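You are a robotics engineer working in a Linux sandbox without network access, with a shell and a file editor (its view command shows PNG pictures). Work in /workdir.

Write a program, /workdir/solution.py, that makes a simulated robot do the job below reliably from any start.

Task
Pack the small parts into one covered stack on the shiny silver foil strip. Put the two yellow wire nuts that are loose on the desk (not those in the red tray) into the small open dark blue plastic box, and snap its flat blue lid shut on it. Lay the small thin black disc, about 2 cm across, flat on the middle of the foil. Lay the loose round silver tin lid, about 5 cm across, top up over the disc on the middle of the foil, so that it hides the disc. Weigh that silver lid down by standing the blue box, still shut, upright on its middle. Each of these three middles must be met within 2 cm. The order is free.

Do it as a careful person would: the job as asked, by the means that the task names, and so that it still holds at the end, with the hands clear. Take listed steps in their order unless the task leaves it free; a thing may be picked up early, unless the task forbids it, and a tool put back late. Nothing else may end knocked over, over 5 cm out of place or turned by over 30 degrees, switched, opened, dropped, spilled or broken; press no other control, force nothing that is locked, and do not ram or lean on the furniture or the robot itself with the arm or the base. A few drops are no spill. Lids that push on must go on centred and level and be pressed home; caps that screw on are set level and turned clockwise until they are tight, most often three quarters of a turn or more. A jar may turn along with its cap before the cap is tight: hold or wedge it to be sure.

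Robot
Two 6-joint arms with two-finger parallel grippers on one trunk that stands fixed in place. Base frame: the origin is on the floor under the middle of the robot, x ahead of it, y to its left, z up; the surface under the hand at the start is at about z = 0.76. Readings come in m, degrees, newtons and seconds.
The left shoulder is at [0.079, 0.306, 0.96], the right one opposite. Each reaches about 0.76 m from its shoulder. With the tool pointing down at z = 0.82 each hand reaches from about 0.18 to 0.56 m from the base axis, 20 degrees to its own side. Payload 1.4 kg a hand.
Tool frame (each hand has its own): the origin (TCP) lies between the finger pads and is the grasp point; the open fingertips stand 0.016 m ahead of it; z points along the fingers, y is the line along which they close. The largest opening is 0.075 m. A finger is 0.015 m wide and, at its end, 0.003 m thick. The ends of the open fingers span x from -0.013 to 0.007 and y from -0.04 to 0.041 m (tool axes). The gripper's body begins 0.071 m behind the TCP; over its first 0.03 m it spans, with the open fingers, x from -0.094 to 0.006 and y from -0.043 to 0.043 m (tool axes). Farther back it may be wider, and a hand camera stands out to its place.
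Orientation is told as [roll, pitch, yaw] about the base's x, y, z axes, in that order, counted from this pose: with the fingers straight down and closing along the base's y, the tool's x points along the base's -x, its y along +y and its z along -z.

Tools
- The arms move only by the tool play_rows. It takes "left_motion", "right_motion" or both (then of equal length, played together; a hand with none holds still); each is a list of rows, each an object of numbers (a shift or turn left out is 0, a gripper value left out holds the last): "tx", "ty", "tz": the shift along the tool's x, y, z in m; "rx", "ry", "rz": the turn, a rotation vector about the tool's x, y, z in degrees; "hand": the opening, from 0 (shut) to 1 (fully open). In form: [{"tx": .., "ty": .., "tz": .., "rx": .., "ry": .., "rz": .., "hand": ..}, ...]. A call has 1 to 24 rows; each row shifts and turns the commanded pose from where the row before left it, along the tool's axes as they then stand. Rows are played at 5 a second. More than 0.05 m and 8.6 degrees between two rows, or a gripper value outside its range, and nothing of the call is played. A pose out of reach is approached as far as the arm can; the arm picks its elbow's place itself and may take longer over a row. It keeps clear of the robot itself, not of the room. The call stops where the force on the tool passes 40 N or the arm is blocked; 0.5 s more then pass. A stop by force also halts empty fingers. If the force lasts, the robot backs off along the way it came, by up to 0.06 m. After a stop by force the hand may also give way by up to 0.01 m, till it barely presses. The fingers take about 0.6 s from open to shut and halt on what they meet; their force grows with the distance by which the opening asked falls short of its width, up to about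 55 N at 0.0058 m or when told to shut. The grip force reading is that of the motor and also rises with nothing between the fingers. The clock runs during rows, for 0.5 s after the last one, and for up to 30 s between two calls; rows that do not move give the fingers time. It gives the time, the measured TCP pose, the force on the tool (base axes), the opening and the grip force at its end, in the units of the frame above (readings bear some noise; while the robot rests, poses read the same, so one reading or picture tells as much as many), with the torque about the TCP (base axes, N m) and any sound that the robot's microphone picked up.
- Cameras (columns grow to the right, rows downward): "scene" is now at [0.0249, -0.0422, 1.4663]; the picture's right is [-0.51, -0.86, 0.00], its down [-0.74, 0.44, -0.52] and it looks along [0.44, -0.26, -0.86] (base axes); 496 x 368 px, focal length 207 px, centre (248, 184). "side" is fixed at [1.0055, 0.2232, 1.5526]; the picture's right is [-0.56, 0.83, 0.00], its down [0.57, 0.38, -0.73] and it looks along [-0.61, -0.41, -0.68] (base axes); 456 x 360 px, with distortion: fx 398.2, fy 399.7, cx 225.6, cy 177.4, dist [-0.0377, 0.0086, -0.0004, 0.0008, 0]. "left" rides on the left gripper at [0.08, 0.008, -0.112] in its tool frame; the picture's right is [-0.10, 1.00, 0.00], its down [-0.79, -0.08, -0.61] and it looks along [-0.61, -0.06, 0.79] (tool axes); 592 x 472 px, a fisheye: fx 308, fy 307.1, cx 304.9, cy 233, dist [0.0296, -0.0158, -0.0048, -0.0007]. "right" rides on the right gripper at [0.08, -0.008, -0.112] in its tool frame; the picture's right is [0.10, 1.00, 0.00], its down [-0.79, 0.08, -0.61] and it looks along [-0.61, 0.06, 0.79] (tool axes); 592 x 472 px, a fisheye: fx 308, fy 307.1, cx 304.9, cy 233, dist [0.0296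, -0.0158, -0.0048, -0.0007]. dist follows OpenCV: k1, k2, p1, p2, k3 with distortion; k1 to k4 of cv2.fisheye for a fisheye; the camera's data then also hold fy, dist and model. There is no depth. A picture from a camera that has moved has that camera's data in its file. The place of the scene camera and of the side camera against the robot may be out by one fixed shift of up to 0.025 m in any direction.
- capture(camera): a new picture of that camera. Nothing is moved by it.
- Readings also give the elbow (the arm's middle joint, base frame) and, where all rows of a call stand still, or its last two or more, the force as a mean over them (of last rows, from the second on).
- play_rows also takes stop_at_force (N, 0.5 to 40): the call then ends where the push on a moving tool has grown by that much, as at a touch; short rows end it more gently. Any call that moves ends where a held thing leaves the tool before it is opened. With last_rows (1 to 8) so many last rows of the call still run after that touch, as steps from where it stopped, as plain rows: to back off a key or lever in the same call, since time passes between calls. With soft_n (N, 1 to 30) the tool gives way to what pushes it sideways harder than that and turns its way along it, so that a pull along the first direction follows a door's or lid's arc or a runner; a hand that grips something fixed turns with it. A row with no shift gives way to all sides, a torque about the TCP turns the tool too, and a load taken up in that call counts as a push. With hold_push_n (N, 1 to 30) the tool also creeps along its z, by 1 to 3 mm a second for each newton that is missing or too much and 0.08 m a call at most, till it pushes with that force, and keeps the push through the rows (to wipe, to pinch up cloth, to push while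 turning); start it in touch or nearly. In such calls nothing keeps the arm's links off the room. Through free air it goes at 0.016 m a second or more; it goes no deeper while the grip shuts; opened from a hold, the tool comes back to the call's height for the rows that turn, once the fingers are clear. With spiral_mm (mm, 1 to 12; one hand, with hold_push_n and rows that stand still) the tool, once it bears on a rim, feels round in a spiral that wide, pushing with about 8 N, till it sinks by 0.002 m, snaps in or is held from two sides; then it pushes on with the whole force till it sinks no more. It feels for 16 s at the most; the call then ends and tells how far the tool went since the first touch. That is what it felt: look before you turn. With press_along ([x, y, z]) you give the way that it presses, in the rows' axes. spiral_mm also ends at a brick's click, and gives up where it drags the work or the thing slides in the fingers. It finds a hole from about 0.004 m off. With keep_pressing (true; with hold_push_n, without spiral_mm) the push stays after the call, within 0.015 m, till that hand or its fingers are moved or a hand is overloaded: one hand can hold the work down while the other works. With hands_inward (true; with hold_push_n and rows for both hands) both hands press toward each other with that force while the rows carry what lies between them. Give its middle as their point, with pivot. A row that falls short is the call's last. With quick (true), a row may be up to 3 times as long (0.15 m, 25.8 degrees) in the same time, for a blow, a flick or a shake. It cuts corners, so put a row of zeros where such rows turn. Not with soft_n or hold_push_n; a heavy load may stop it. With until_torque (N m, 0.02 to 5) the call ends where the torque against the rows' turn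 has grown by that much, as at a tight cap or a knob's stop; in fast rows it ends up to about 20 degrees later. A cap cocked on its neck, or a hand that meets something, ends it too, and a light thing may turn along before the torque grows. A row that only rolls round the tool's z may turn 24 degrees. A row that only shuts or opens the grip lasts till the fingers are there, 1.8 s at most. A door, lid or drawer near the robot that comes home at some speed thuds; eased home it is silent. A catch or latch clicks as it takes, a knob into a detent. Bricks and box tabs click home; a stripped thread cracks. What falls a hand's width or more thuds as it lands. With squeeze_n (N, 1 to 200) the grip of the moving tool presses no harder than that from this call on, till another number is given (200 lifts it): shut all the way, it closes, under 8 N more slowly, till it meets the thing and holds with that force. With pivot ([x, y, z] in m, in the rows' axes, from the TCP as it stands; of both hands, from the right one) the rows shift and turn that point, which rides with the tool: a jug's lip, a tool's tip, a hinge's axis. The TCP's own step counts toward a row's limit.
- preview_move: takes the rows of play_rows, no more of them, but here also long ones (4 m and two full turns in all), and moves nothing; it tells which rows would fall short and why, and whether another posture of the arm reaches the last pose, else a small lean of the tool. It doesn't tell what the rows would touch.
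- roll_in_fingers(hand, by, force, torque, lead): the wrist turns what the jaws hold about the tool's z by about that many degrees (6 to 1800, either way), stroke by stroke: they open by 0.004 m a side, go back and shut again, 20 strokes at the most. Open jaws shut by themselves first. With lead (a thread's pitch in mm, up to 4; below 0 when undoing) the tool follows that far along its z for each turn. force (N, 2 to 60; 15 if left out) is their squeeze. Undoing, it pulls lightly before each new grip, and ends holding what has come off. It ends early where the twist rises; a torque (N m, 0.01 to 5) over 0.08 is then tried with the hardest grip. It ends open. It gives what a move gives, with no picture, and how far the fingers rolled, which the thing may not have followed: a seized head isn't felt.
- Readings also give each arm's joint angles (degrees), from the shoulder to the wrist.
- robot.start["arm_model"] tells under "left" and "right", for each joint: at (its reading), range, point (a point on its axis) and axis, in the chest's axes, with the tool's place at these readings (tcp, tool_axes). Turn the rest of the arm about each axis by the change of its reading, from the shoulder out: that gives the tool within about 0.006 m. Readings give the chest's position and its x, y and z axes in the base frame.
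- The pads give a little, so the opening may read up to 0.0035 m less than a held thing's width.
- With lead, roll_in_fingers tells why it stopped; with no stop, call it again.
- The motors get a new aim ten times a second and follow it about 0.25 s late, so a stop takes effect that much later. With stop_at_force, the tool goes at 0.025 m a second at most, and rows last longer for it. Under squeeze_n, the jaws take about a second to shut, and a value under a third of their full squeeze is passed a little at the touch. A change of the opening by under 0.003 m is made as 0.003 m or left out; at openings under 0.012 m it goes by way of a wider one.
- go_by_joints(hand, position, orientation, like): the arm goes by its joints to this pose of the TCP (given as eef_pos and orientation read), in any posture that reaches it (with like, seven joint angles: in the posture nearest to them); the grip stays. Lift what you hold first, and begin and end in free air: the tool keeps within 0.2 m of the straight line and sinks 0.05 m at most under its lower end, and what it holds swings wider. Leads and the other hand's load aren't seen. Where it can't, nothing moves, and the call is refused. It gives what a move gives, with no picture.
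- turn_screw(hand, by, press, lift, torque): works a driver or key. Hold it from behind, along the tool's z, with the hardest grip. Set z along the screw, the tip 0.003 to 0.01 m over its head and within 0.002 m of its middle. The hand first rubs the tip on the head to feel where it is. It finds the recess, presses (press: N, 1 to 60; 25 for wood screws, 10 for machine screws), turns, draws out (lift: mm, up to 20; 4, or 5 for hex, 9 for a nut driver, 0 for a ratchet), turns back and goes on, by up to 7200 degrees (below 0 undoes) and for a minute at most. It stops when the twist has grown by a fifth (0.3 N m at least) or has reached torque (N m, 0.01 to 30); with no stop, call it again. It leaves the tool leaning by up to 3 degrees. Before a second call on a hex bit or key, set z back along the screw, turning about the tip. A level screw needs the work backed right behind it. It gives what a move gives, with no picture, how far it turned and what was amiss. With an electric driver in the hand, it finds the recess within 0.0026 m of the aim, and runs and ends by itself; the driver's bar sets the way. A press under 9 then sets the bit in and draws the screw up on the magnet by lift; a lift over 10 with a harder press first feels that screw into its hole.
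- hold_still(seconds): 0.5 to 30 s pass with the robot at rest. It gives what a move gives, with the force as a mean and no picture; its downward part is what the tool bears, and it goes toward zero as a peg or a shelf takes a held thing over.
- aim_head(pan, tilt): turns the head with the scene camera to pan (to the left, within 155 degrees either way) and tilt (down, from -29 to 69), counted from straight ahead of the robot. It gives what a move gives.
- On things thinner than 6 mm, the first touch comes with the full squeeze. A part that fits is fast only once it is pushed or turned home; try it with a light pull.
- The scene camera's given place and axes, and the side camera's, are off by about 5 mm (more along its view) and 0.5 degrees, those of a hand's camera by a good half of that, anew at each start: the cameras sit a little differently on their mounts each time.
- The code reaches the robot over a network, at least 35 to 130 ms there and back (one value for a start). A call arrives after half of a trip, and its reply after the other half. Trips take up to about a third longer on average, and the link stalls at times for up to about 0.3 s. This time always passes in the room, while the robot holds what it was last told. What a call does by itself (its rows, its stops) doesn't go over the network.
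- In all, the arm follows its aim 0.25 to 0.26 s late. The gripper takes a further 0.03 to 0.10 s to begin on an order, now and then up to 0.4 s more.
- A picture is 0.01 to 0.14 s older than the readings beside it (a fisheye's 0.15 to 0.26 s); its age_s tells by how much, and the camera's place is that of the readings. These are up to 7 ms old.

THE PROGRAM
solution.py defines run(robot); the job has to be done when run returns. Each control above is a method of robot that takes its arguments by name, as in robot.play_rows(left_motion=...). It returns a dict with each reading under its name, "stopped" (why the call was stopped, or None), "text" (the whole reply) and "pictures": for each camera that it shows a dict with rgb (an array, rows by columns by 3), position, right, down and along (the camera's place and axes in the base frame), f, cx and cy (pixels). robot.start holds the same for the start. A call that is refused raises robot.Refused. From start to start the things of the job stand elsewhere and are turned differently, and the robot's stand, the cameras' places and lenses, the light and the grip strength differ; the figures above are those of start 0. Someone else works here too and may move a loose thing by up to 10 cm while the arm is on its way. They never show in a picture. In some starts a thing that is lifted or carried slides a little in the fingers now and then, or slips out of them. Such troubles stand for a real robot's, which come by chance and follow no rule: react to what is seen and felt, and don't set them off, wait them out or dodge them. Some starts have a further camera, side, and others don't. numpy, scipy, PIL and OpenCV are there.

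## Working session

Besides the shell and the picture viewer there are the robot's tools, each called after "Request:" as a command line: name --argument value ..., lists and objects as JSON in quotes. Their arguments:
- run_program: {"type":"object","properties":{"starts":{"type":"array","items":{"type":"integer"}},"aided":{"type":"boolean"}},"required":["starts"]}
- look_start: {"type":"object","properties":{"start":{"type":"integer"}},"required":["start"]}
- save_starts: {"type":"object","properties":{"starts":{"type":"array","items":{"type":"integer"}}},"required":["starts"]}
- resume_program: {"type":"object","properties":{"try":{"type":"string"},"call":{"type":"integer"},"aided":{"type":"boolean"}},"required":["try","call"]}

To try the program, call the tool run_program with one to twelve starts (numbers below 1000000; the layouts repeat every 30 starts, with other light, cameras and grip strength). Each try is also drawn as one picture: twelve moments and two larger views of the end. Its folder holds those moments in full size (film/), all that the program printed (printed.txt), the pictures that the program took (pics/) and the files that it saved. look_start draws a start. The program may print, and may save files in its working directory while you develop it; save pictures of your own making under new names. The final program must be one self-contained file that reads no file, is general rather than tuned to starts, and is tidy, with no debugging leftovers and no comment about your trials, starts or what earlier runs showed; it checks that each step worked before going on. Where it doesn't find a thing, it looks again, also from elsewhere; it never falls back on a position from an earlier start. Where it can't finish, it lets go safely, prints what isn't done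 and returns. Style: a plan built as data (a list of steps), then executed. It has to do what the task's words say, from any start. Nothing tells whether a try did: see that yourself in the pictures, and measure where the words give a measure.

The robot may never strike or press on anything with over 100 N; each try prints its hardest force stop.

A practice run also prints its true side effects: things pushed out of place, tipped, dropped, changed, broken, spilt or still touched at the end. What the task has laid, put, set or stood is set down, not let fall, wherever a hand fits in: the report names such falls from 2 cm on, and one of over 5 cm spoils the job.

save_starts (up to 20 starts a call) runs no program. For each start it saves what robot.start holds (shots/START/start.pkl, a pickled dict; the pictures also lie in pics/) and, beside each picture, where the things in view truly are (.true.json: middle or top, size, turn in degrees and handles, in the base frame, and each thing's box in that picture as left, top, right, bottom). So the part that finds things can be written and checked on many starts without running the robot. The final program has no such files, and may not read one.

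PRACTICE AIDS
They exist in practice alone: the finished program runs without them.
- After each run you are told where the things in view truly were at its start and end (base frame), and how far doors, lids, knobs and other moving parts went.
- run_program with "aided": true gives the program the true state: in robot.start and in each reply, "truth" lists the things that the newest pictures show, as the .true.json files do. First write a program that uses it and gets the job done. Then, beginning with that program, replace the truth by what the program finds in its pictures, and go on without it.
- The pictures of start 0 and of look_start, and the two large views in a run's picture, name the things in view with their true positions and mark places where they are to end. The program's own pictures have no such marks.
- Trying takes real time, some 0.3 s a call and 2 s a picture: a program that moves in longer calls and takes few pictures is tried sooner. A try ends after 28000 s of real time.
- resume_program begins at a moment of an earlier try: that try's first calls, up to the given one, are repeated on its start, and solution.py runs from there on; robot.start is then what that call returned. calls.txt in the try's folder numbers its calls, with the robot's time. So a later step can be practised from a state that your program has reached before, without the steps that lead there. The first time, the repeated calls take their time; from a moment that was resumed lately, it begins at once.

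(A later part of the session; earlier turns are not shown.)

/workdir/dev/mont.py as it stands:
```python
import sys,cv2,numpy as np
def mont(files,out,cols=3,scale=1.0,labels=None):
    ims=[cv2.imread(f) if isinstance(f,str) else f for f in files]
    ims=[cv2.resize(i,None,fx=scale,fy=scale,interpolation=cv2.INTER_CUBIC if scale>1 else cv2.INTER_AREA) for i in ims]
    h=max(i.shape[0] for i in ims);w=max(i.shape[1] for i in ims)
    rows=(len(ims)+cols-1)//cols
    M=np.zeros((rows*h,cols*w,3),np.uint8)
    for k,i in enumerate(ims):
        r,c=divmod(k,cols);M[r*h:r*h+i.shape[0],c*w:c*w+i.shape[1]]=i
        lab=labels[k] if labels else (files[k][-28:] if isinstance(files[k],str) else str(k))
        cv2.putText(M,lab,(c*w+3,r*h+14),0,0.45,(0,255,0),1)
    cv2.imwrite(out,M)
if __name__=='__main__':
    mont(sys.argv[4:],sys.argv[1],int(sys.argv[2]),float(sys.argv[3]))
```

View /workdir/start0/pics/000_scene.png

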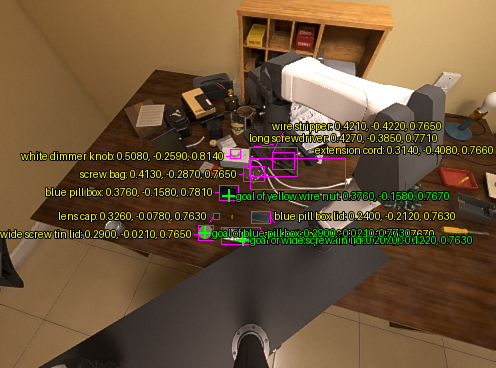

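```bash
cd /workdir; cat dev/lay.py; python3 dev/lay.py | head -70; ls shots/0 shots/0/pics; ls runs/008_start2 runs/008_start2/pics | head -60
```

```text
import json,pickle,glob,os
for s in range(40):
    T={}
    nuts=[]
    for f in glob.glob(f'shots/{s}/pics/*.true.json'):
        for t in json.load(open(f))['things']:
            if t['name']=='yellow wire nut':
                if not any(n['centre']==t['centre'] for n in nuts): nuts.append(t)
            else: T[t['name']]=t
    d=pickle.load(open(f'shots/{s}/start.pkl','rb'))
    def c(n):
        if n not in T: return 'None'
        t=T[n]; return '%.3f %.3f y%s'%(t['centre'][0],t['centre'][1],t.get('yaw',''))
    print(s,'box',c('blue pill box'),'| lid',c('blue pill box lid'),'| disc',c('lens cap'),'| tin',c('wide screw tin lid'),'| foil',c('antistatic bag'),'| nuts',[(n['centre'],n['tilt']) for n in nuts], list(d['pictures']), d['head pan, tilt'])
0 box 0.376 -0.158 y-135.0 | lid 0.240 -0.212 y-135.0 | disc 0.326 -0.078 y-115.0 | tin 0.290 -0.021 y-135.0 | foil 0.208 -0.123 y | nuts [([0.392, 0.072, 0.769], 0), ([0.291, -0.127, 0.769], 0)] ['scene', 'right', 'left', 'side'] [-30.8, 59.0]
1 box 0.305 0.060 y-90.0 | lid 0.320 -0.080 y-90.0 | disc 0.192 0.218 y81.0 | tin 0.220 0.090 y-90.0 | foil 0.234 -0.040 y | nuts [([0.301, 0.32, 0.769], 0), ([0.345, 0.009, 0.769], 0)] ['scene', 'right', 'left', 'side'] [-1.6, 58.3]
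2 box 0.328 -0.029 y-90.0 | lid 0.320 -0.180 y-90.0 | disc 0.253 0.140 y-18.0 | tin 0.220 -0.010 y-90.0 | foil 0.234 -0.140 y | nuts [([0.378, 0.223, 0.769], 0), ([0.308, 0.09, 0.769], 0)] ['scene', 'right', 'left', 'side'] [4.9, 61.9]
3 box 0.357 -0.072 y-90.0 | lid 0.320 -0.180 y-90.0 | disc 0.297 0.119 y17.0 | tin 0.220 -0.010 y-90.0 | foil 0.234 -0.140 y | nuts [([0.31, 0.19, 0.769], 0), ([0.354, 0.078, 0.769], 0)] ['scene', 'right', 'left', 'side'] [14.9, 63.0]
4 box 0.328 -0.079 y-90.0 | lid 0.320 -0.180 y-90.0 | disc 0.374 -0.025 y-84.0 | tin 0.220 -0.010 y-90.0 | foil 0.234 -0.140 y | nuts [([0.334, 0.272, 0.769], 0), ([0.383, 0.143, 0.769], 0)] ['scene', 'right', 'left', 'side'] [-5.6, 56.9]
5 box 0.343 -0.100 y-135.0 | lid 0.240 -0.212 y-135.0 | disc 0.393 -0.048 y52.0 | tin 0.290 -0.021 y-135.0 | foil 0.208 -0.123 y | nuts [([0.523, 0.009, 0.769], 0), ([0.33, -0.05, 0.769], 0)] ['scene', 'right', 'left', 'side'] [2.8, 64.3]
6 box 0.334 0.011 y-90.0 | lid 0.320 -0.130 y-90.0 | disc 0.311 0.203 y-92.0 | tin 0.220 0.040 y-90.0 | foil 0.234 -0.090 y | nuts [([0.283, 0.163, 0.769], 0), ([0.229, 0.144, 0.769], 0)] ['scene', 'right', 'left', 'side'] [-1.1, 62.2]
7 box 0.313 -0.163 y-135.0 | lid 0.240 -0.283 y-135.0 | disc 0.484 -0.129 y-153.0 | tin 0.290 -0.092 y-135.0 | foil 0.208 -0.194 y | nuts [([0.438, 0.01, 0.769], 0), ([0.366, -0.088, 0.769], 0)] ['scene', 'right', 'left', 'side'] [-14.3, 53.7]
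8 box 0.328 -0.161 y-135.0 | lid 0.240 -0.212 y-135.0 | disc 0.357 0.124 y65.0 | tin 0.290 -0.021 y-135.0 | foil 0.208 -0.123 y | nuts [([0.381, -0.057, 0.769], 0), ([0.32, -0.098, 0.769], 0)] ['scene', 'right', 'left', 'side'] [-24.3, 56.8]
9 box 0.368 0.010 y-90.0 | lid 0.320 -0.130 y-90.0 | disc 0.252 0.139 y-76.0 | tin 0.220 0.040 y-90.0 | foil 0.234 -0.090 y | nuts [([0.301, 0.054, 0.769], 0), ([0.294, 0.121, 0.769], 0)] ['scene', 'right', 'left', 'side'] [-9.9, 59.4]
10 box 0.382 -0.061 y-90.0 | lid 0.320 -0.180 y-90.0 | disc 0.334 0.169 y178.0 | tin 0.220 -0.010 y-90.0 | foil 0.234 -0.140 y | nuts [([0.366, 0.146, 0.769], 0), ([0.333, 0.087, 0.769], 0)] ['scene', 'right', 'left', 'side'] [-13.1, 62.8]
11 box 0.383 -0.161 y-135.0 | lid 0.240 -0.212 y-135.0 | disc 0.359 -0.066 y24.0 | tin 0.290 -0.021 y-135.0 | foil 0.208 -0.123 y | nuts [([0.499, -0.021, 0.769], 0), ([0.399, 0.007, 0.769], 0)] ['scene', 'right', 'left', 'side'] [-30.9, 60.8]
12 box 0.379 -0.081 y-90.0 | lid 0.320 -0.180 y-90.0 | disc 0.214 0.143 y71.0 | tin 0.220 -0.010 y-90.0 | foil 0.234 -0.140 y | nuts [([0.263, 0.214, 0.769], 0), ([0.328, 0.127, 0.769], 0)] ['scene', 'right', 'left', 'side'] [-13.3, 57.8]
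13 box 0.317 -0.071 y-135.0 | lid 0.240 -0.212 y-135.0 | disc 0.431 -0.003 y141.0 | tin 0.290 -0.021 y-135.0 | foil 0.208 -0.123 y | nuts [([0.421, 0.11, 0.769], 0), ([0.334, 0.004, 0.769], 0)] ['scene', 'right', 'left', 'side'] [-23.7, 54.7]
14 box 0.373 -0.045 y-90.0 | lid 0.320 -0.180 y-90.0 | disc 0.369 0.090 y2.0 | tin 0.220 -0.010 y-90.0 | foil 0.234 -0.140 y | nuts [([0.292, 0.096, 0.769], 0), ([0.312, 0.011, 0.769], 0)] ['scene', 'right', 'left', 'side'] [-16.6, 68.1]
15 box 0.381 0.034 y-90.0 | lid 0.320 -0.080 y-90.0 | disc 0.233 0.244 y23.0 | tin 0.220 0.090 y-90.0 | foil 0.234 -0.040 y | nuts [([0.357, 0.208, 0.769], 0), ([0.286, 0.103, 0.769], 0)] ['scene', 'right', 'left', 'side'] [25.9, 65.8]
16 box 0.350 -0.076 y-90.0 | lid 0.320 -0.180 y-90.0 | disc 0.311 0.150 y-94.0 | tin 0.220 -0.010 y-90.0 | foil 0.234 -0.140 y | nuts [([0.279, 0.209, 0.769], 0), ([0.306, -0.031, 0.769], 0)] ['scene', 'right', 'left', 'side'] [-2.7, 58.6]
17 box 0.320 -0.101 y-135.0 | lid 0.240 -0.212 y-135.0 | disc 0.328 0.033 y-25.0 | tin 0.290 -0.021 y-135.0 | foil 0.208 -0.123 y | nuts [([0.409, -0.131, 0.769], 0), ([0.433, -0.088, 0.769], 0)] ['scene', 'right', 'left', 'side'] [-17.5, 59.4]
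18 box 0.335 -0.021 y-90.0 | lid 0.320 -0.130 y-90.0 | disc 0.301 0.182 y76.0 | tin 0.220 0.040 y-90.0 | foil 0.234 -0.090 y | nuts [([0.299, 0.12, 0.769], 0), ([0.314, 0.055, 0.769], 0)] ['scene', 'right', 'left', 'side'] [-2.0, 61.7]
19 box 0.334 -0.023 y-90.0 | lid 0.320 -0.130 y-90.0 | disc 0.276 0.183 y-13.0 | tin 0.220 0.040 y-90.0 | foil 0.234 -0.090 y | nuts [([0.375, 0.302, 0.769], 0), ([0.297, 0.032, 0.769], 0)] ['scene', 'right', 'left', 'side'] [-0.2, 56.8]
20 box 0.345 -0.033 y-90.0 | lid 0.320 -0.180 y-90.0 | disc 0.293 -0.067 y70.0 | tin 0.220 -0.010 y-90.0 | foil 0.234 -0.140 y | nuts [([0.258, 0.184, 0.769], 0), ([0.246, 0.048, 0.769], 0)] ['scene', 'right', 'left', 'side'] [-17.7, 60.8]
21 box 0.362 0.133 y-90.0 | lid 0.320 0.020 y-90.0 | disc 0.301 0.229 y170.0 | tin 0.220 0.190 y-90.0 | foil 0.234 0.060 y | nuts [([0.342, 0.475, 0.769], 0), ([0.341, 0.374, 0.769], 0)] ['scene', 'right', 'left', 'side'] [22.8, 57.2]
22 box 0.316 -0.047 y-90.0 | lid 0.320 -0.180 y-90.0 | disc 0.314 0.180 y84.0 | tin 0.220 -0.010 y-90.0 | foil 0.234 -0.140 y | nuts [([0.277, 0.181, 0.769], 0), ([0.233, 0.067, 0.769], 0)] ['scene', 'right', 'left', 'side'] [14.5, 65.4]
23 box 0.375 -0.059 y-90.0 | lid 0.320 -0.180 y-90.0 | disc 0.288 0.121 y-179.0 | tin 0.220 -0.010 y-90.0 | foil 0.234 -0.140 y | nuts [([0.285, 0.035, 0.769], 0), ([0.315, 0.157, 0.769], 0)] ['scene', 'right', 'left', 'side'] [-15.5, 57.1]
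24 box 0.318 -0.041 y-90.0 | lid 0.320 -0.180 y-90.0 | disc 0.285 0.116 y-78.0 | tin 0.220 -0.010 y-90.0 | foil 0.234 -0.140 y | nuts [([0.239, 0.171, 0.769], 0), ([0.362, 0.017, 0.769], 0)] ['scene', 'right', 'left', 'side'] [-19.4, 64.2]
25 box 0.361 -0.063 y-90.0 | lid 0.320 -0.180 y-90.0 | disc 0.251 0.101 y106.0 | tin 0.220 -0.010 y-90.0 | foil 0.234 -0.140 y | nuts [([0.326, 0.087, 0.769], 0), ([0.297, 0.113, 0.769], 0)] ['scene', 'right', 'left', 'side'] [-9.6, 54.0]
26 box 0.371 -0.049 y-90.0 | lid 0.320 -0.180 y-90.0 | disc 0.310 0.140 y104.0 | tin 0.220 -0.010 y-90.0 | foil 0.234 -0.140 y | nuts [([0.384, 0.064, 0.769], 0), ([0.382, 0.016, 0.769], 0)] ['scene', 'right', 'left', 'side'] [13.5, 54.0]
27 box 0.360 -0.100 y-90.0 | lid 0.320 -0.230 y-90.0 | disc 0.280 -0.093 y-163.0 | tin 0.220 -0.060 y-90.0 | foil 0.234 -0.190 y | nuts [([0.282, 0.003, 0.769], 0), ([0.37, 0.056, 0.769], 0)] ['scene', 'right', 'left', 'side'] [-13.2, 60.6]
28 box 0.312 -0.053 y-90.0 | lid 0.320 -0.180 y-90.0 | disc 0.269 0.006 y-1.0 | tin 0.220 -0.010 y-90.0 | foil 0.234 -0.140 y | nuts [([0.325, 0.177, 0.769], 0), ([0.296, 0.069, 0.769], 0)] ['scene', 'right', 'left', 'side'] [-7.2, 55.9]
29 box 0.310 -0.078 y-135.0 | lid 0.240 -0.212 y-135.0 | disc 0.323 -0.158 y-40.0 | tin 0.290 -0.021 y-135.0 | foil 0.208 -0.123 y | nuts [([0.571, 0.047, 0.769], 0), ([0.452, 0.011, 0.769], 0)] ['scene', 'right', 'left', 'side'] [-23.6, 54.2]
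30 box 0.376 -0.158 y-135.0 | lid 0.240 -0.212 y-135.0 | disc 0.326 -0.078 y-115.0 | tin 0.290 -0.021 y-135.0 | foil 0.208 -0.123 y | nuts [([0.392, 0.072, 0.769], 0), ([0.291, -0.127, 0.769], 0)] ['scene', 'right', 'left', 'side'] [5.7, 66.1]
31 box 0.305 0.060 y-90.0 | lid 0.320 -0.080 y-90.0 | disc 0.192 0.218 y81.0 | tin 0.220 0.090 y-90.0 | foil 0.234 -0.040 y | nuts [([0.301, 0.32, 0.769], 0), ([0.345, 0.009, 0.769], 0)] ['scene', 'right', 'left', 'side'] [-0.7, 59.7]
32 box 0.328 -0.029 y-90.0 | lid 0.320 -0.180 y-90.0 | disc 0.253 0.140 y-17.0 | tin 0.220 -0.010 y-90.0 | foil 0.234 -0.140 y | nuts [([0.378, 0.223, 0.769], 0), ([0.308, 0.09, 0.769], 0)] ['scene', 'right', 'left', 'side'] [-6.8, 56.0]
33 box 0.357 -0.072 y-90.0 | lid 0.320 -0.180 y-90.0 | disc 0.297 0.119 y17.0 | tin 0.220 -0.010 y-90.0 | foil 0.234 -0.140 y | nuts [([0.31, 0.19, 0.769], 0), ([0.354, 0.078, 0.769], 0)] ['scene', 'right', 'left', 'side'] [2.2, 60.7]
34 box 0.328 -0.079 y-90.0 | lid 0.320 -0.180 y-90.0 | disc 0.374 -0.025 y-84.0 | tin 0.220 -0.010 y-90.0 | foil 0.234 -0.140 y | nuts [([0.334, 0.272, 0.769], 0), ([0.383, 0.143, 0.769], 0)] ['scene', 'right', 'left', 'side'] [-6.2, 54.0]
35 box 0.343 -0.100 y-135.0 | lid 0.240 -0.212 y-135.0 | disc 0.393 -0.048 y52.0 | tin 0.290 -0.021 y-135.0 | foil 0.208 -0.123 y | nuts [([0.523, 0.009, 0.769], 0), ([0.33, -0.05, 0.769], 0)] ['scene', 'right', 'left', 'side'] [5.8, 64.3]
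36 box 0.334 0.011 y-90.0 | lid 0.320 -0.130 y-90.0 | disc 0.311 0.203 y-92.0 | tin 0.220 0.040 y-90.0 | foil 0.234 -0.090 y | nuts [([0.283, 0.163, 0.769], 0), ([0.229, 0.144, 0.769], 0)] ['scene', 'right', 'left', 'side'] [-1.5, 57.0]
37 box 0.313 -0.163 y-135.0 | lid 0.240 -0.283 y-135.0 | disc 0.484 -0.129 y-153.0 | tin 0.290 -0.092 y-135.0 | foil 0.208 -0.194 y | nuts [([0.438, 0.01, 0.769], 0), ([0.366, -0.088, 0.769], 0)] ['scene', 'right', 'left', 'side'] [-21.4, 53.2]
38 box 0.328 -0.161 y-135.0 | lid 0.240 -0.212 y-135.0 | disc 0.357 0.124 y65.0 | tin 0.290 -0.021 y-135.0 | foil 0.208 -0.123 y | nuts [([0.381, -0.057, 0.769], 0), ([0.32, -0.098, 0.769], 0)] ['scene', 'right', 'left', 'side'] [-19.9, 56.5]
39 box 0.368 0.010 y-90.0 | lid 0.320 -0.130 y-90.0 | disc 0.252 0.139 y-76.0 | tin 0.220 0.040 y-90.0 | foil 0.234 -0.090 y | nuts [([0.301, 0.054, 0.769], 0), ([0.294, 0.121, 0.769], 0)] ['scene', 'right', 'left', 'side'] [7.5, 56.6]
shots/0:
pics
start.pkl

shots/0/pics:
000_left.json
000_left.png
000_left.true.json
000_right.json
000_right.png
000_right.true.json
000_scene.json
000_scene.png
000_scene.true.json
000_side.json
000_side.png
000_side.true.json
runs/008_start2:
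calls.txt
film
film.png
log.pkl
notes.txt
pics
printed.txt
solution.py

runs/008_start2/pics:
000_left.json
000_left.png
000_right.json
000_right.png
000_scene.json
000_scene.png
000_side.json
000_side.png
014_right.json
014_right.png
019_right.json
019_right.png
025_right.json
025_right.png
031_right.json
031_right.png
036_right.json
036_right.png
040_right.json
040_right.png
046_right.json
046_right.png
052_right.json
052_right.png
057_right.json
057_right.png
061_right.json
061_right.png
067_right.json
067_right.png
073_right.json
073_right.png
078_right.json
078_right.png
084_right.json
084_right.png
098_right.json
098_right.png
104_right.json
104_right.png
107_right.json
107_right.png
111_right.json
111_right.png
114_right.json
114_right.png
119_right.json
119_right.png
120_side.json
```

```bash
cd /workdir; python3 dev/mont.py view/a.png 3 0.8 shots/0/pics/000_right.png shots/0/pics/000_left.png shots/1/pics/000_left.png runs/008_start2/pics/014_right.png runs/008_start2/pics/067_right.png runs/008_start2/pics/104_right.png; cat shots/0/pics/000_right.json; python3 - <<'E'
import pickle
d=pickle.load(open('shots/0/start.pkl','rb'))
print(d.keys())
print(d['arm_model'])
print({k:v for k,v in d['pictures']['right'].items() if k!='rgb'})
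E
```

```text
{"position": [0.1954, -0.2911, 1.1044], "right": [-0.0976, 0.9952, 0.01], "down": [0.7864, 0.071, 0.6136], "along": [0.61, 0.0677, -0.7895], "f": 308.0, "cx": 304.9, "cy": 233.0, "fy": 307.1, "dist": [0.0296, -0.0158, -0.0048, -0.0007], "model": "fisheye", "age_s": 0.208}dict_keys(['stopped', 'text', 'time_s', 'left_eef_pos', 'left_orientation', 'left_force', 'left_moment', 'left_gripper_width', 'left_gripper_force', 'left_joint angles', 'left_elbow', 'right_eef_pos', 'right_orientation', 'right_force', 'right_moment', 'right_gripper_width', 'right_gripper_force', 'right_joint angles', 'right_elbow', 'chest position', 'chest axes', 'head pan, tilt', 'pictures', 'arm_model'])
{'left': {'at': [-17.4, 6.63, 0.0, 95.02, 78.18, 90.7, -17.12], 'range': [[-148.0, 173.0], [-88.0, 118.0], [0.0, 0.0], [2.0, 175.0], [-88.0, 88.0], [2.0, 178.0], [-118.0, 118.0]], 'point': [[0.06, 0.3, -0.0409], [0.0791, 0.306, 0.0], [0.0791, 0.306, 0.0], [0.1082, 0.3151, 0.2622], [0.3487, 0.3905, 0.2715], [0.3866, 0.4024, 0.1976], [0.3489, 0.391, 0.1622]], 'axis': [[0.0, 0.0, -1.0], [-0.2991, 0.9542, 0.0], [0.0, 0.0, 0.0], [-0.2991, 0.9542, 0.0], [-0.2991, 0.9542, 0.0], [0.9542, 0.2991, 0.0029], [0.0009, -0.0126, 0.9999]], 'slides': [False, False, False, False, False, False, False], 'tcp': [0.3048, 0.3924, 0.0313], 'tool_axes': [[-1.0, -0.005, 0.0008], [-0.0049, 0.9999, 0.0126], [-0.0009, 0.0126, -0.9999]]}, 'right': {'at': [3.66, -2.74, 0.0, 104.35, 78.29, 89.48, 3.65], 'range': [[-148.0, 173.0], [-88.0, 118.0], [0.0, 0.0], [2.0, 175.0], [-88.0, 88.0], [2.0, 178.0], [-118.0, 118.0]], 'point': [[0.06, -0.3, -0.0409], [0.08, -0.2987, 0.0], [0.08, -0.2987, 0.0], [0.0674, -0.2995, 0.2637], [0.3189, -0.2834, 0.2731], [0.3585, -0.2809, 0.1992], [0.3191, -0.2831, 0.1638]], 'axis': [[0.0, 0.0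, 1.0], [-0.0639, 0.998, 0.0], [0.0, 0.0, 0.0], [-0.0639, 0.998, 0.0], [-0.0639, 0.998, 0.0], [-0.998, -0.0639, -0.0017], [0.0011, 0.0091, -1.0]], 'slides': [False, False, False, False, False, False, False], 'tcp': [0.2752, -0.2819, 0.0328], 'tool_axes': [[-1.0, -0.0002, -0.0011], [-0.0002, 1.0, 0.0091], [0.0011, 0.0091, -1.0]]}}
{'position': array([ 0.1954, -0.2911,  1.1044]), 'right': array([-0.0976,  0.9952,  0.01  ]), 'down': array([0.7864, 0.071 , 0.6136]), 'along': array([ 0.61  ,  0.0677, -0.7895]), 'f': 308.0, 'cx': 304.9, 'cy': 233.0, 'fy': 307.1, 'dist': array([ 0.0296, -0.0158, -0.0048, -0.0007]), 'model': 'fisheye', 'age_s': 0.208}
```

View /workdir/view/a.png

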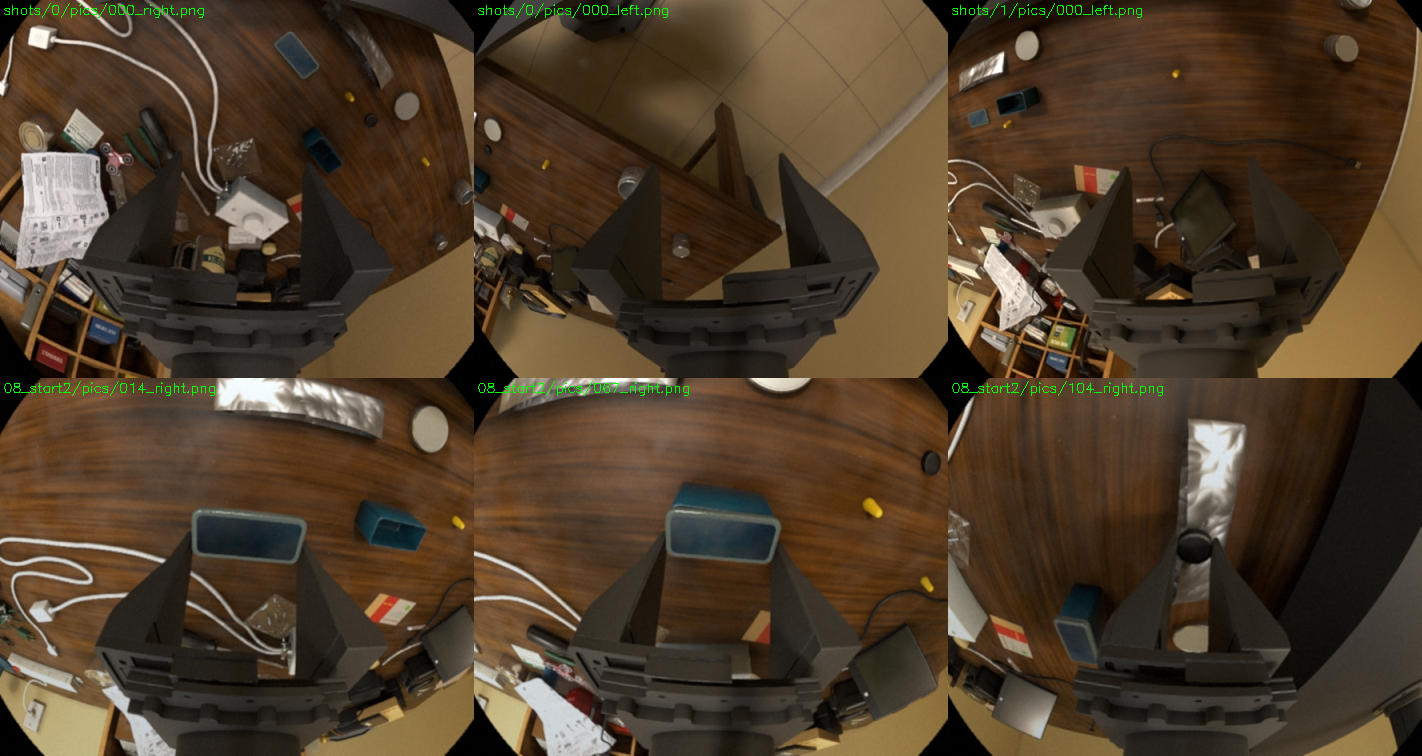

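```bash
mkdir -p /workdir/src /workdir/build; cd /workdir
cat > src/00_head.py <<'E'
"""Pack two wire nuts into the blue box and stack disc, tin lid and box on the foil."""
import itertools
from dataclasses import dataclass, field

import cv2
import numpy as np
from scipy.optimize import least_squares
from scipy.spatial.transform import Rotation

DESK = 0.76
DEG = np.pi / 180


class Setback(Exception):
    """An attempt went wrong in a way that another attempt may mend."""

E
cat > src/10_geom.py <<'E'

# ---------------------------------------------------------------- geometry

FINGERS_DOWN = np.diag([-1.0, 1.0, -1.0])
TIP = np.array([-0.003, 0.0, 0.016])      # between the fingertips, in the tool's frame


def turn(vector):
    return cv2.Rodrigues(np.asarray(vector, float))[0]


def turn_vector(matrix):
    return Rotation.from_matrix(matrix).as_rotvec()


def frame(axes, origin):
    result = np.eye(4)
    result[:3, :3], result[:3, 3] = axes, origin
    return result


def frame_from_columns(columns, origin):
    u, _, vt = np.linalg.svd(np.array(columns, float).T)
    return frame(u @ vt, origin)


def apply(pose, points):
    return points @ pose[:3, :3].T + pose[:3, 3]


def difference(pose, other):
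    """The shift and the turn, both in base axes, that lead from other to pose."""
    return np.r_[pose[:3, 3] - other[:3, 3], turn_vector(pose[:3, :3] @ other[:3, :3].T)]


def wrap(angle, period=2 * np.pi):
    return (angle + period / 2) % period - period / 2


def heading(yaw):
    return np.array([np.cos(yaw), np.sin(yaw)])


def tool_pose(aim):
    """An aim is (x, y, z, yaw, lean): where the fingertips are, how the hand is turned
    about the vertical, and how far the fingers lean forward about their closing line."""
    axes = turn([0, 0, aim[3]]) @ turn([0, -aim[4], 0]) @ FINGERS_DOWN
    return frame(axes, np.asarray(aim[:3]) - axes @ TIP)

E
cat > src/20_arm.py <<'E'

# ---------------------------------------------------------------- arms

JOINTS = [0, 1, 3, 4, 5, 6]
MAX_OPENING = 0.075
JOINT_STIFFNESS = np.array([80, 80, 80, 10, 10, 10.0])        # N m per radian
JOINT_PLAY = np.array([-0.16, 0, 0, 0, 0.2, 0]) * DEG
JOINT_TRAIL = np.array([[-0.18, -0.8, -0.28, -0.42, -0.35, -0.3],
                        [0.18, 0.5, 0.5, 0.2, 0.3, 0.3]]) * DEG   # moving down, up


class Arm:
    """One arm, steered in true coordinates.

    `errors` holds what the calibration has found: six joint offsets, the shift of the
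    arm's base, and the turn and shift of the camera on its mount.
    """

    def __init__(self, robot, side):
        start = robot.start
        model = start["arm_model"][side]
        chest = np.array(start["chest position"])
        self.robot, self.side, self.reply = robot, side, start
        self.sign = 1 if side == "left" else -1
        self.zero = np.radians(model["at"])[JOINTS]
        self.range = np.radians(model["range"])[JOINTS]
        self.points = np.array(model["point"])[JOINTS] + chest
        self.axes = np.array(model["axis"])[JOINTS]
        self.axes /= np.linalg.norm(self.axes, axis=1, keepdims=True)
        self.zero_pose = frame_from_columns(model["tool_axes"], model["tcp"] + chest)
        self.mount = np.linalg.inv(self.zero_pose) @ camera_pose(start["pictures"][side])
        self.errors = np.zeros(15)
        self.trail = JOINT_TRAIL.copy()
        self.angles = self.zero.copy()
        self.command = self.zero_pose.copy()
        self.aim = self.present_aim()

    # -- kinematics

    def forward(self, angles):
        """The tool's pose at these joint angles, and its Jacobian."""
        pose, axes, points = np.eye(4), [], []
        for axis, point, change in zip(self.axes, self.points, angles - self.zero):
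            axes.append(pose[:3, :3] @ axis)
            points.append(apply(pose, point))
            spin = turn(axis * change)
            pose = pose @ frame(spin, point - spin @ point)
        pose = pose @ self.zero_pose
        return pose, np.c_[np.cross(axes, pose[:3, 3] - np.array(points)), axes].T

    def inverse(self, pose, angles):
        """The joint angles near `angles` that give this pose, or None."""
        for _ in range(25):
            reached, jacobian = self.forward(angles)
            error = difference(pose, reached)
            if np.abs(error).max() < 1e-5:
                return angles
            step = np.linalg.solve(jacobian.T @ jacobian + 1e-5 * np.eye(6), jacobian.T @ error)
            angles = angles + step * min(1, 0.5 / np.abs(step).max())
        return None

    def true_tool(self, angles, lag, errors):
        play = JOINT_PLAY * np.clip(lag / (0.2 * DEG), -1, 1)
        pose = self.forward(angles + errors[:6] + play)[0]
        pose[:3, 3] += errors[6:9]
        return pose

    def true_mount(self, errors):
        return self.mount @ frame(turn(errors[9:12]), errors[12:])

    def angles_for(self, aim, near=None):
        """The joint readings at which the hand truly stands at this aim, or None."""
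        pose = tool_pose(aim)
        pose[:3, 3] -= self.errors[6:9]
        if near is None:
            bearing = self.bearing(aim)
            near = np.array([-self.sign * bearing, 0.5, 1.5, 1.0, 1.57, self.sign * (aim[3] - bearing)])
        angles = self.inverse(pose, near)
        return None if angles is None else angles - self.errors[:6]

    def bearing(self, place):
        return np.arctan2(place[1] - self.points[0, 1], place[0] - self.points[0, 0])

    def ease(self, aim):
        """How far, in radians, the joints stay from their limits at this aim."""
        angles = self.angles_for(aim)
        if angles is None:
            return -1.0
        return min((angles - self.range[:, 0]).min(), (self.range[:, 1] - angles).min(),
                   angles[2] - 30 * DEG)

    # -- readings

    def reading(self, name):
        return self.reply[f"{self.side}_{name}"]

    @property
    def width(self):
        return self.reading("gripper_width")

    def read_pose(self):
        axes = Rotation.from_euler("xyz", self.reading("orientation"), degrees=True).as_matrix()
        return frame(axes @ FINGERS_DOWN, self.reading("eef_pos"))

    def lag(self):
        commanded = self.inverse(self.command, self.angles)
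        return np.zeros(6) if commanded is None else commanded - self.angles

    def tool(self):
        return self.true_tool(self.angles, self.lag(), self.errors)

    def present_aim(self):
        pose = self.tool()
        tip = apply(pose, TIP)
        yaw = np.arctan2(-pose[0, 1], pose[1, 1])
        yaw = self.bearing(tip) + wrap(yaw - self.bearing(tip))
        return np.r_[tip, yaw, np.arctan2(pose[:2, 2] @ heading(yaw), -pose[2, 2])]

    def note(self, reply):
        self.reply = reply
        guess = np.radians(self.reading("joint angles"))[JOINTS]
        angles = self.inverse(self.read_pose(), guess)
        self.angles = guess if angles is None else angles

    # -- moves

    def rows_through(self, poses):
        rows = []
        for before, after in zip([self.command] + poses, poses):
            step = np.linalg.inv(before) @ after
            values = np.r_[step[:3, 3], turn_vector(step[:3, :3]) / DEG]
            rows.append(dict(zip(("tx", "ty", "tz", "rx", "ry", "rz"), map(float, values))))
        return rows

    def play(self, poses):
        for first in range(0, len(poses), 24):
            part = poses[first:first + 24]
            self.note(self.robot.play_rows(**{self.side + "_motion": self.rows_through(part)}))
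            self.command = part[-1]
            if self.reply["stopped"] or "out of reach" in self.reply["text"]:
                raise Setback(f"the {self.side} arm was stopped")

    def move(self, *aims, pace=0.03):
        """Go through these aims in straight lines, leading each joint by what it trails."""
        path = []
        for start, end in zip((self.aim,) + aims, aims):
            change = np.asarray(end) - start
            count = int(max(np.linalg.norm(change[:3]) / pace, np.linalg.norm(change[3:]) / (6 * DEG))) + 1
            path += [start + change * (i + 1) / count for i in range(count)]
        angles, lag, poses = self.angles, self.lag(), []
        for aim in path:
            wanted = self.angles_for(aim, angles + self.errors[:6])
            if wanted is None:
                raise Setback(f"the {self.side} arm cannot follow the way")
            way = wanted - JOINT_PLAY * np.clip(lag / (0.2 * DEG), -1, 1) - angles
            lag = lag + (np.where(way > 0, self.trail[1], self.trail[0]) - lag) * np.tanh(np.abs(way) / (0.15 * DEG))
            angles = wanted - JOINT_PLAY * np.clip(lag / (0.2 * DEG), -1, 1)
            poses.append(self.forward(angles + lag)[0])
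        self.aim = np.array(aims[-1], float)
        self.play(poses)

    def rest(self, seconds=0.5):
        self.note(self.robot.hold_still(seconds=seconds))

    def grip(self, opening, **options):
        row = {"hand": float(np.clip(opening / MAX_OPENING, 0, 1))}
        self.note(self.robot.play_rows(**{self.side + "_motion": [row]}, **options))


def camera_pose(picture):
    return frame_from_columns([picture[k] for k in ("right", "down", "along")], picture["position"])

E
cat > dev/survey_tail.py <<'E'

import pickle
SURVEY = [(0.28, 0.22, 0.95, 0, 0), (0.34, 0.17, 0.95, 0, 0), (0.27, 0.12, 0.90, 0, 0), (0.27, 0.03, 0.93, 10, 0),
          (0.37, -0.02, 0.92, 35, 12), (0.31, 0.02, 0.89, 90, 0), (0.33, 0.12, 0.89, -50, 0), (0.42, 0.12, 0.93, 10, 15),
          (0.30, 0.20, 0.88, 0, -15), (0.33, 0.30, 0.90, 80, 0), (0.30, 0.36, 0.93, -20, 0)]
def run(robot):
    arms={s:Arm(robot,s) for s in('left','right')};log=[];lags=[]
    def shot(a,pic,truth):
        log.append(dict(side=a.side,pic=pic,lag=a.lag(),angles=a.angles.copy(),width=a.width,truth=truth,aim=a.aim.copy()))
    for a in arms.values(): shot(a,robot.start['pictures'][a.side],robot.start.get('truth'))
    for s in('right','left'):
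        a=arms[s]
        for x,y,z,yaw,lean in SURVEY:
            aim=np.array([x,y*a.sign,z,-a.sign*yaw*DEG,lean*DEG]);q0=a.angles.copy()
            e=a.ease(aim)
            if e<2*DEG: print('skip',s,aim,e);continue
            a.move(aim);l0=a.lag();a.rest();r=robot.capture(camera=s);shot(a,r['pictures'][s],r.get('truth'))
            lags.append((s,a.angles-q0,l0,a.lag(),a.present_aim()-aim,e))
        a.move(np.array([0.27,a.sign*0.40,0.98,0,0]))
    pickle.dump((robot.start,log,lags),open('log.pkl','wb'))
E
cat > mk.sh <<'E'
#!/bin/bash
# usage: mk.sh [tail files]
cd /workdir; cat src/*.py > build/lib.py; cat build/lib.py "$@" > solution.py; python3 -m py_compile solution.py && wc -l solution.py
E
chmod +x mk.sh; ./mk.sh dev/survey_tail.py
python3 - <<'E'
import sys,pickle,types,time
sys.path.insert(0,'/workdir')
from solution import *
np.set_printoptions(precision=1,suppress=True)
for st in (0,7):
  rb=types.SimpleNamespace(start=pickle.load(open(f'shots/{st}/start.pkl','rb')))
  for s in('left','right'):
    a=Arm(rb,s);print(a.aim*[1e3,1e3,1e3,1/DEG,1/DEG],a.mount[:3,3]*1e3)
    if st: continue
    t=time.time()
    for x,y,z,yaw,lean in SURVEY:
        aim=np.array([x,y*a.sign,z,-a.sign*yaw*DEG,lean*DEG]);q=a.angles_for(aim);print(None if q is None else q/DEG,round(a.ease(aim)/DEG),round(a.bearing(aim)/DEG),aim[3]/DEG)
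    print(time.time()-t)
E
```

```text
257 solution.py
[307.6 392.7 975.3   0.3  -0. ] [  80.3    7.8 -110.9]
[ 17.    0.3 107.5  72.2  90.   17. ] 16 -20 0.0
[22.  16.4 89.  74.6 90.  22. ] 13 -25 0.0
[ 35.6   9.8 108.6  61.6  90.   35.6] 26 -41 0.0
[47.9 22.7 85.  72.3 90.  37.9] 16 -52 -10.0
[45.8 37.5 64.  66.7 92.2 10.6] 21 -46 -35.0
[ 52.1  31.5  81.2  67.4  90.  -37.9] 21 -48 -90.0
[ 26.6  15.1 104.4  60.5  90.   76.6] 28 -34 50.0
[26.9 23.5 83.4 58.7 94.3 16.3] 29 -27 -10.0
[ 17.   23.  100.7  70.7  85.7  16.5] 17 -23 0.0
[  8.3   3.7 115.5  60.8  90.  -71.7] 27 0 -80.0
[-14.9   4.1 108.1  67.8  90.    5.1] 20 14 20.0
0.015427589416503906
[ 278.  -281.7  976.8    0.     0.1] [  79.5   -8.3 -111.8]
[ 17.    0.3 107.4  72.2  90.   17. ] 16 20 0.0
[22.  16.4 89.  74.6 90.  22. ] 13 25 0.0
[ 35.6   9.8 108.6  61.6  90.   35.6] 26 41 0.0
[47.9 22.7 85.  72.3 90.  37.9] 16 52 10.0
[45.8 37.5 64.1 66.7 92.2 10.6] 21 46 35.0
[ 52.1  31.4  81.2  67.4  90.  -37.9] 21 48 90.0
[ 26.6  15.1 104.4  60.5  90.   76.6] 28 34 -50.0
[26.8 23.5 83.4 58.7 94.3 16.3] 29 27 10.0
[ 17.   23.  100.7  70.7  85.7  16.4] 17 23 0.0
[  8.3   3.7 115.5  60.8  90.  -71.7] 27 0 80.0
[-14.9   4.1 108.1  67.8  90.    5.1] 20 -14 -20.0
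0.014748573303222656
[310.7 373.1 976.6   0.1  -0.5] [  80.3    7.6 -111.1]
[ 268.9 -289.7  976.4   -0.    -0.2] [  79.5   -8.2 -112.1]
```

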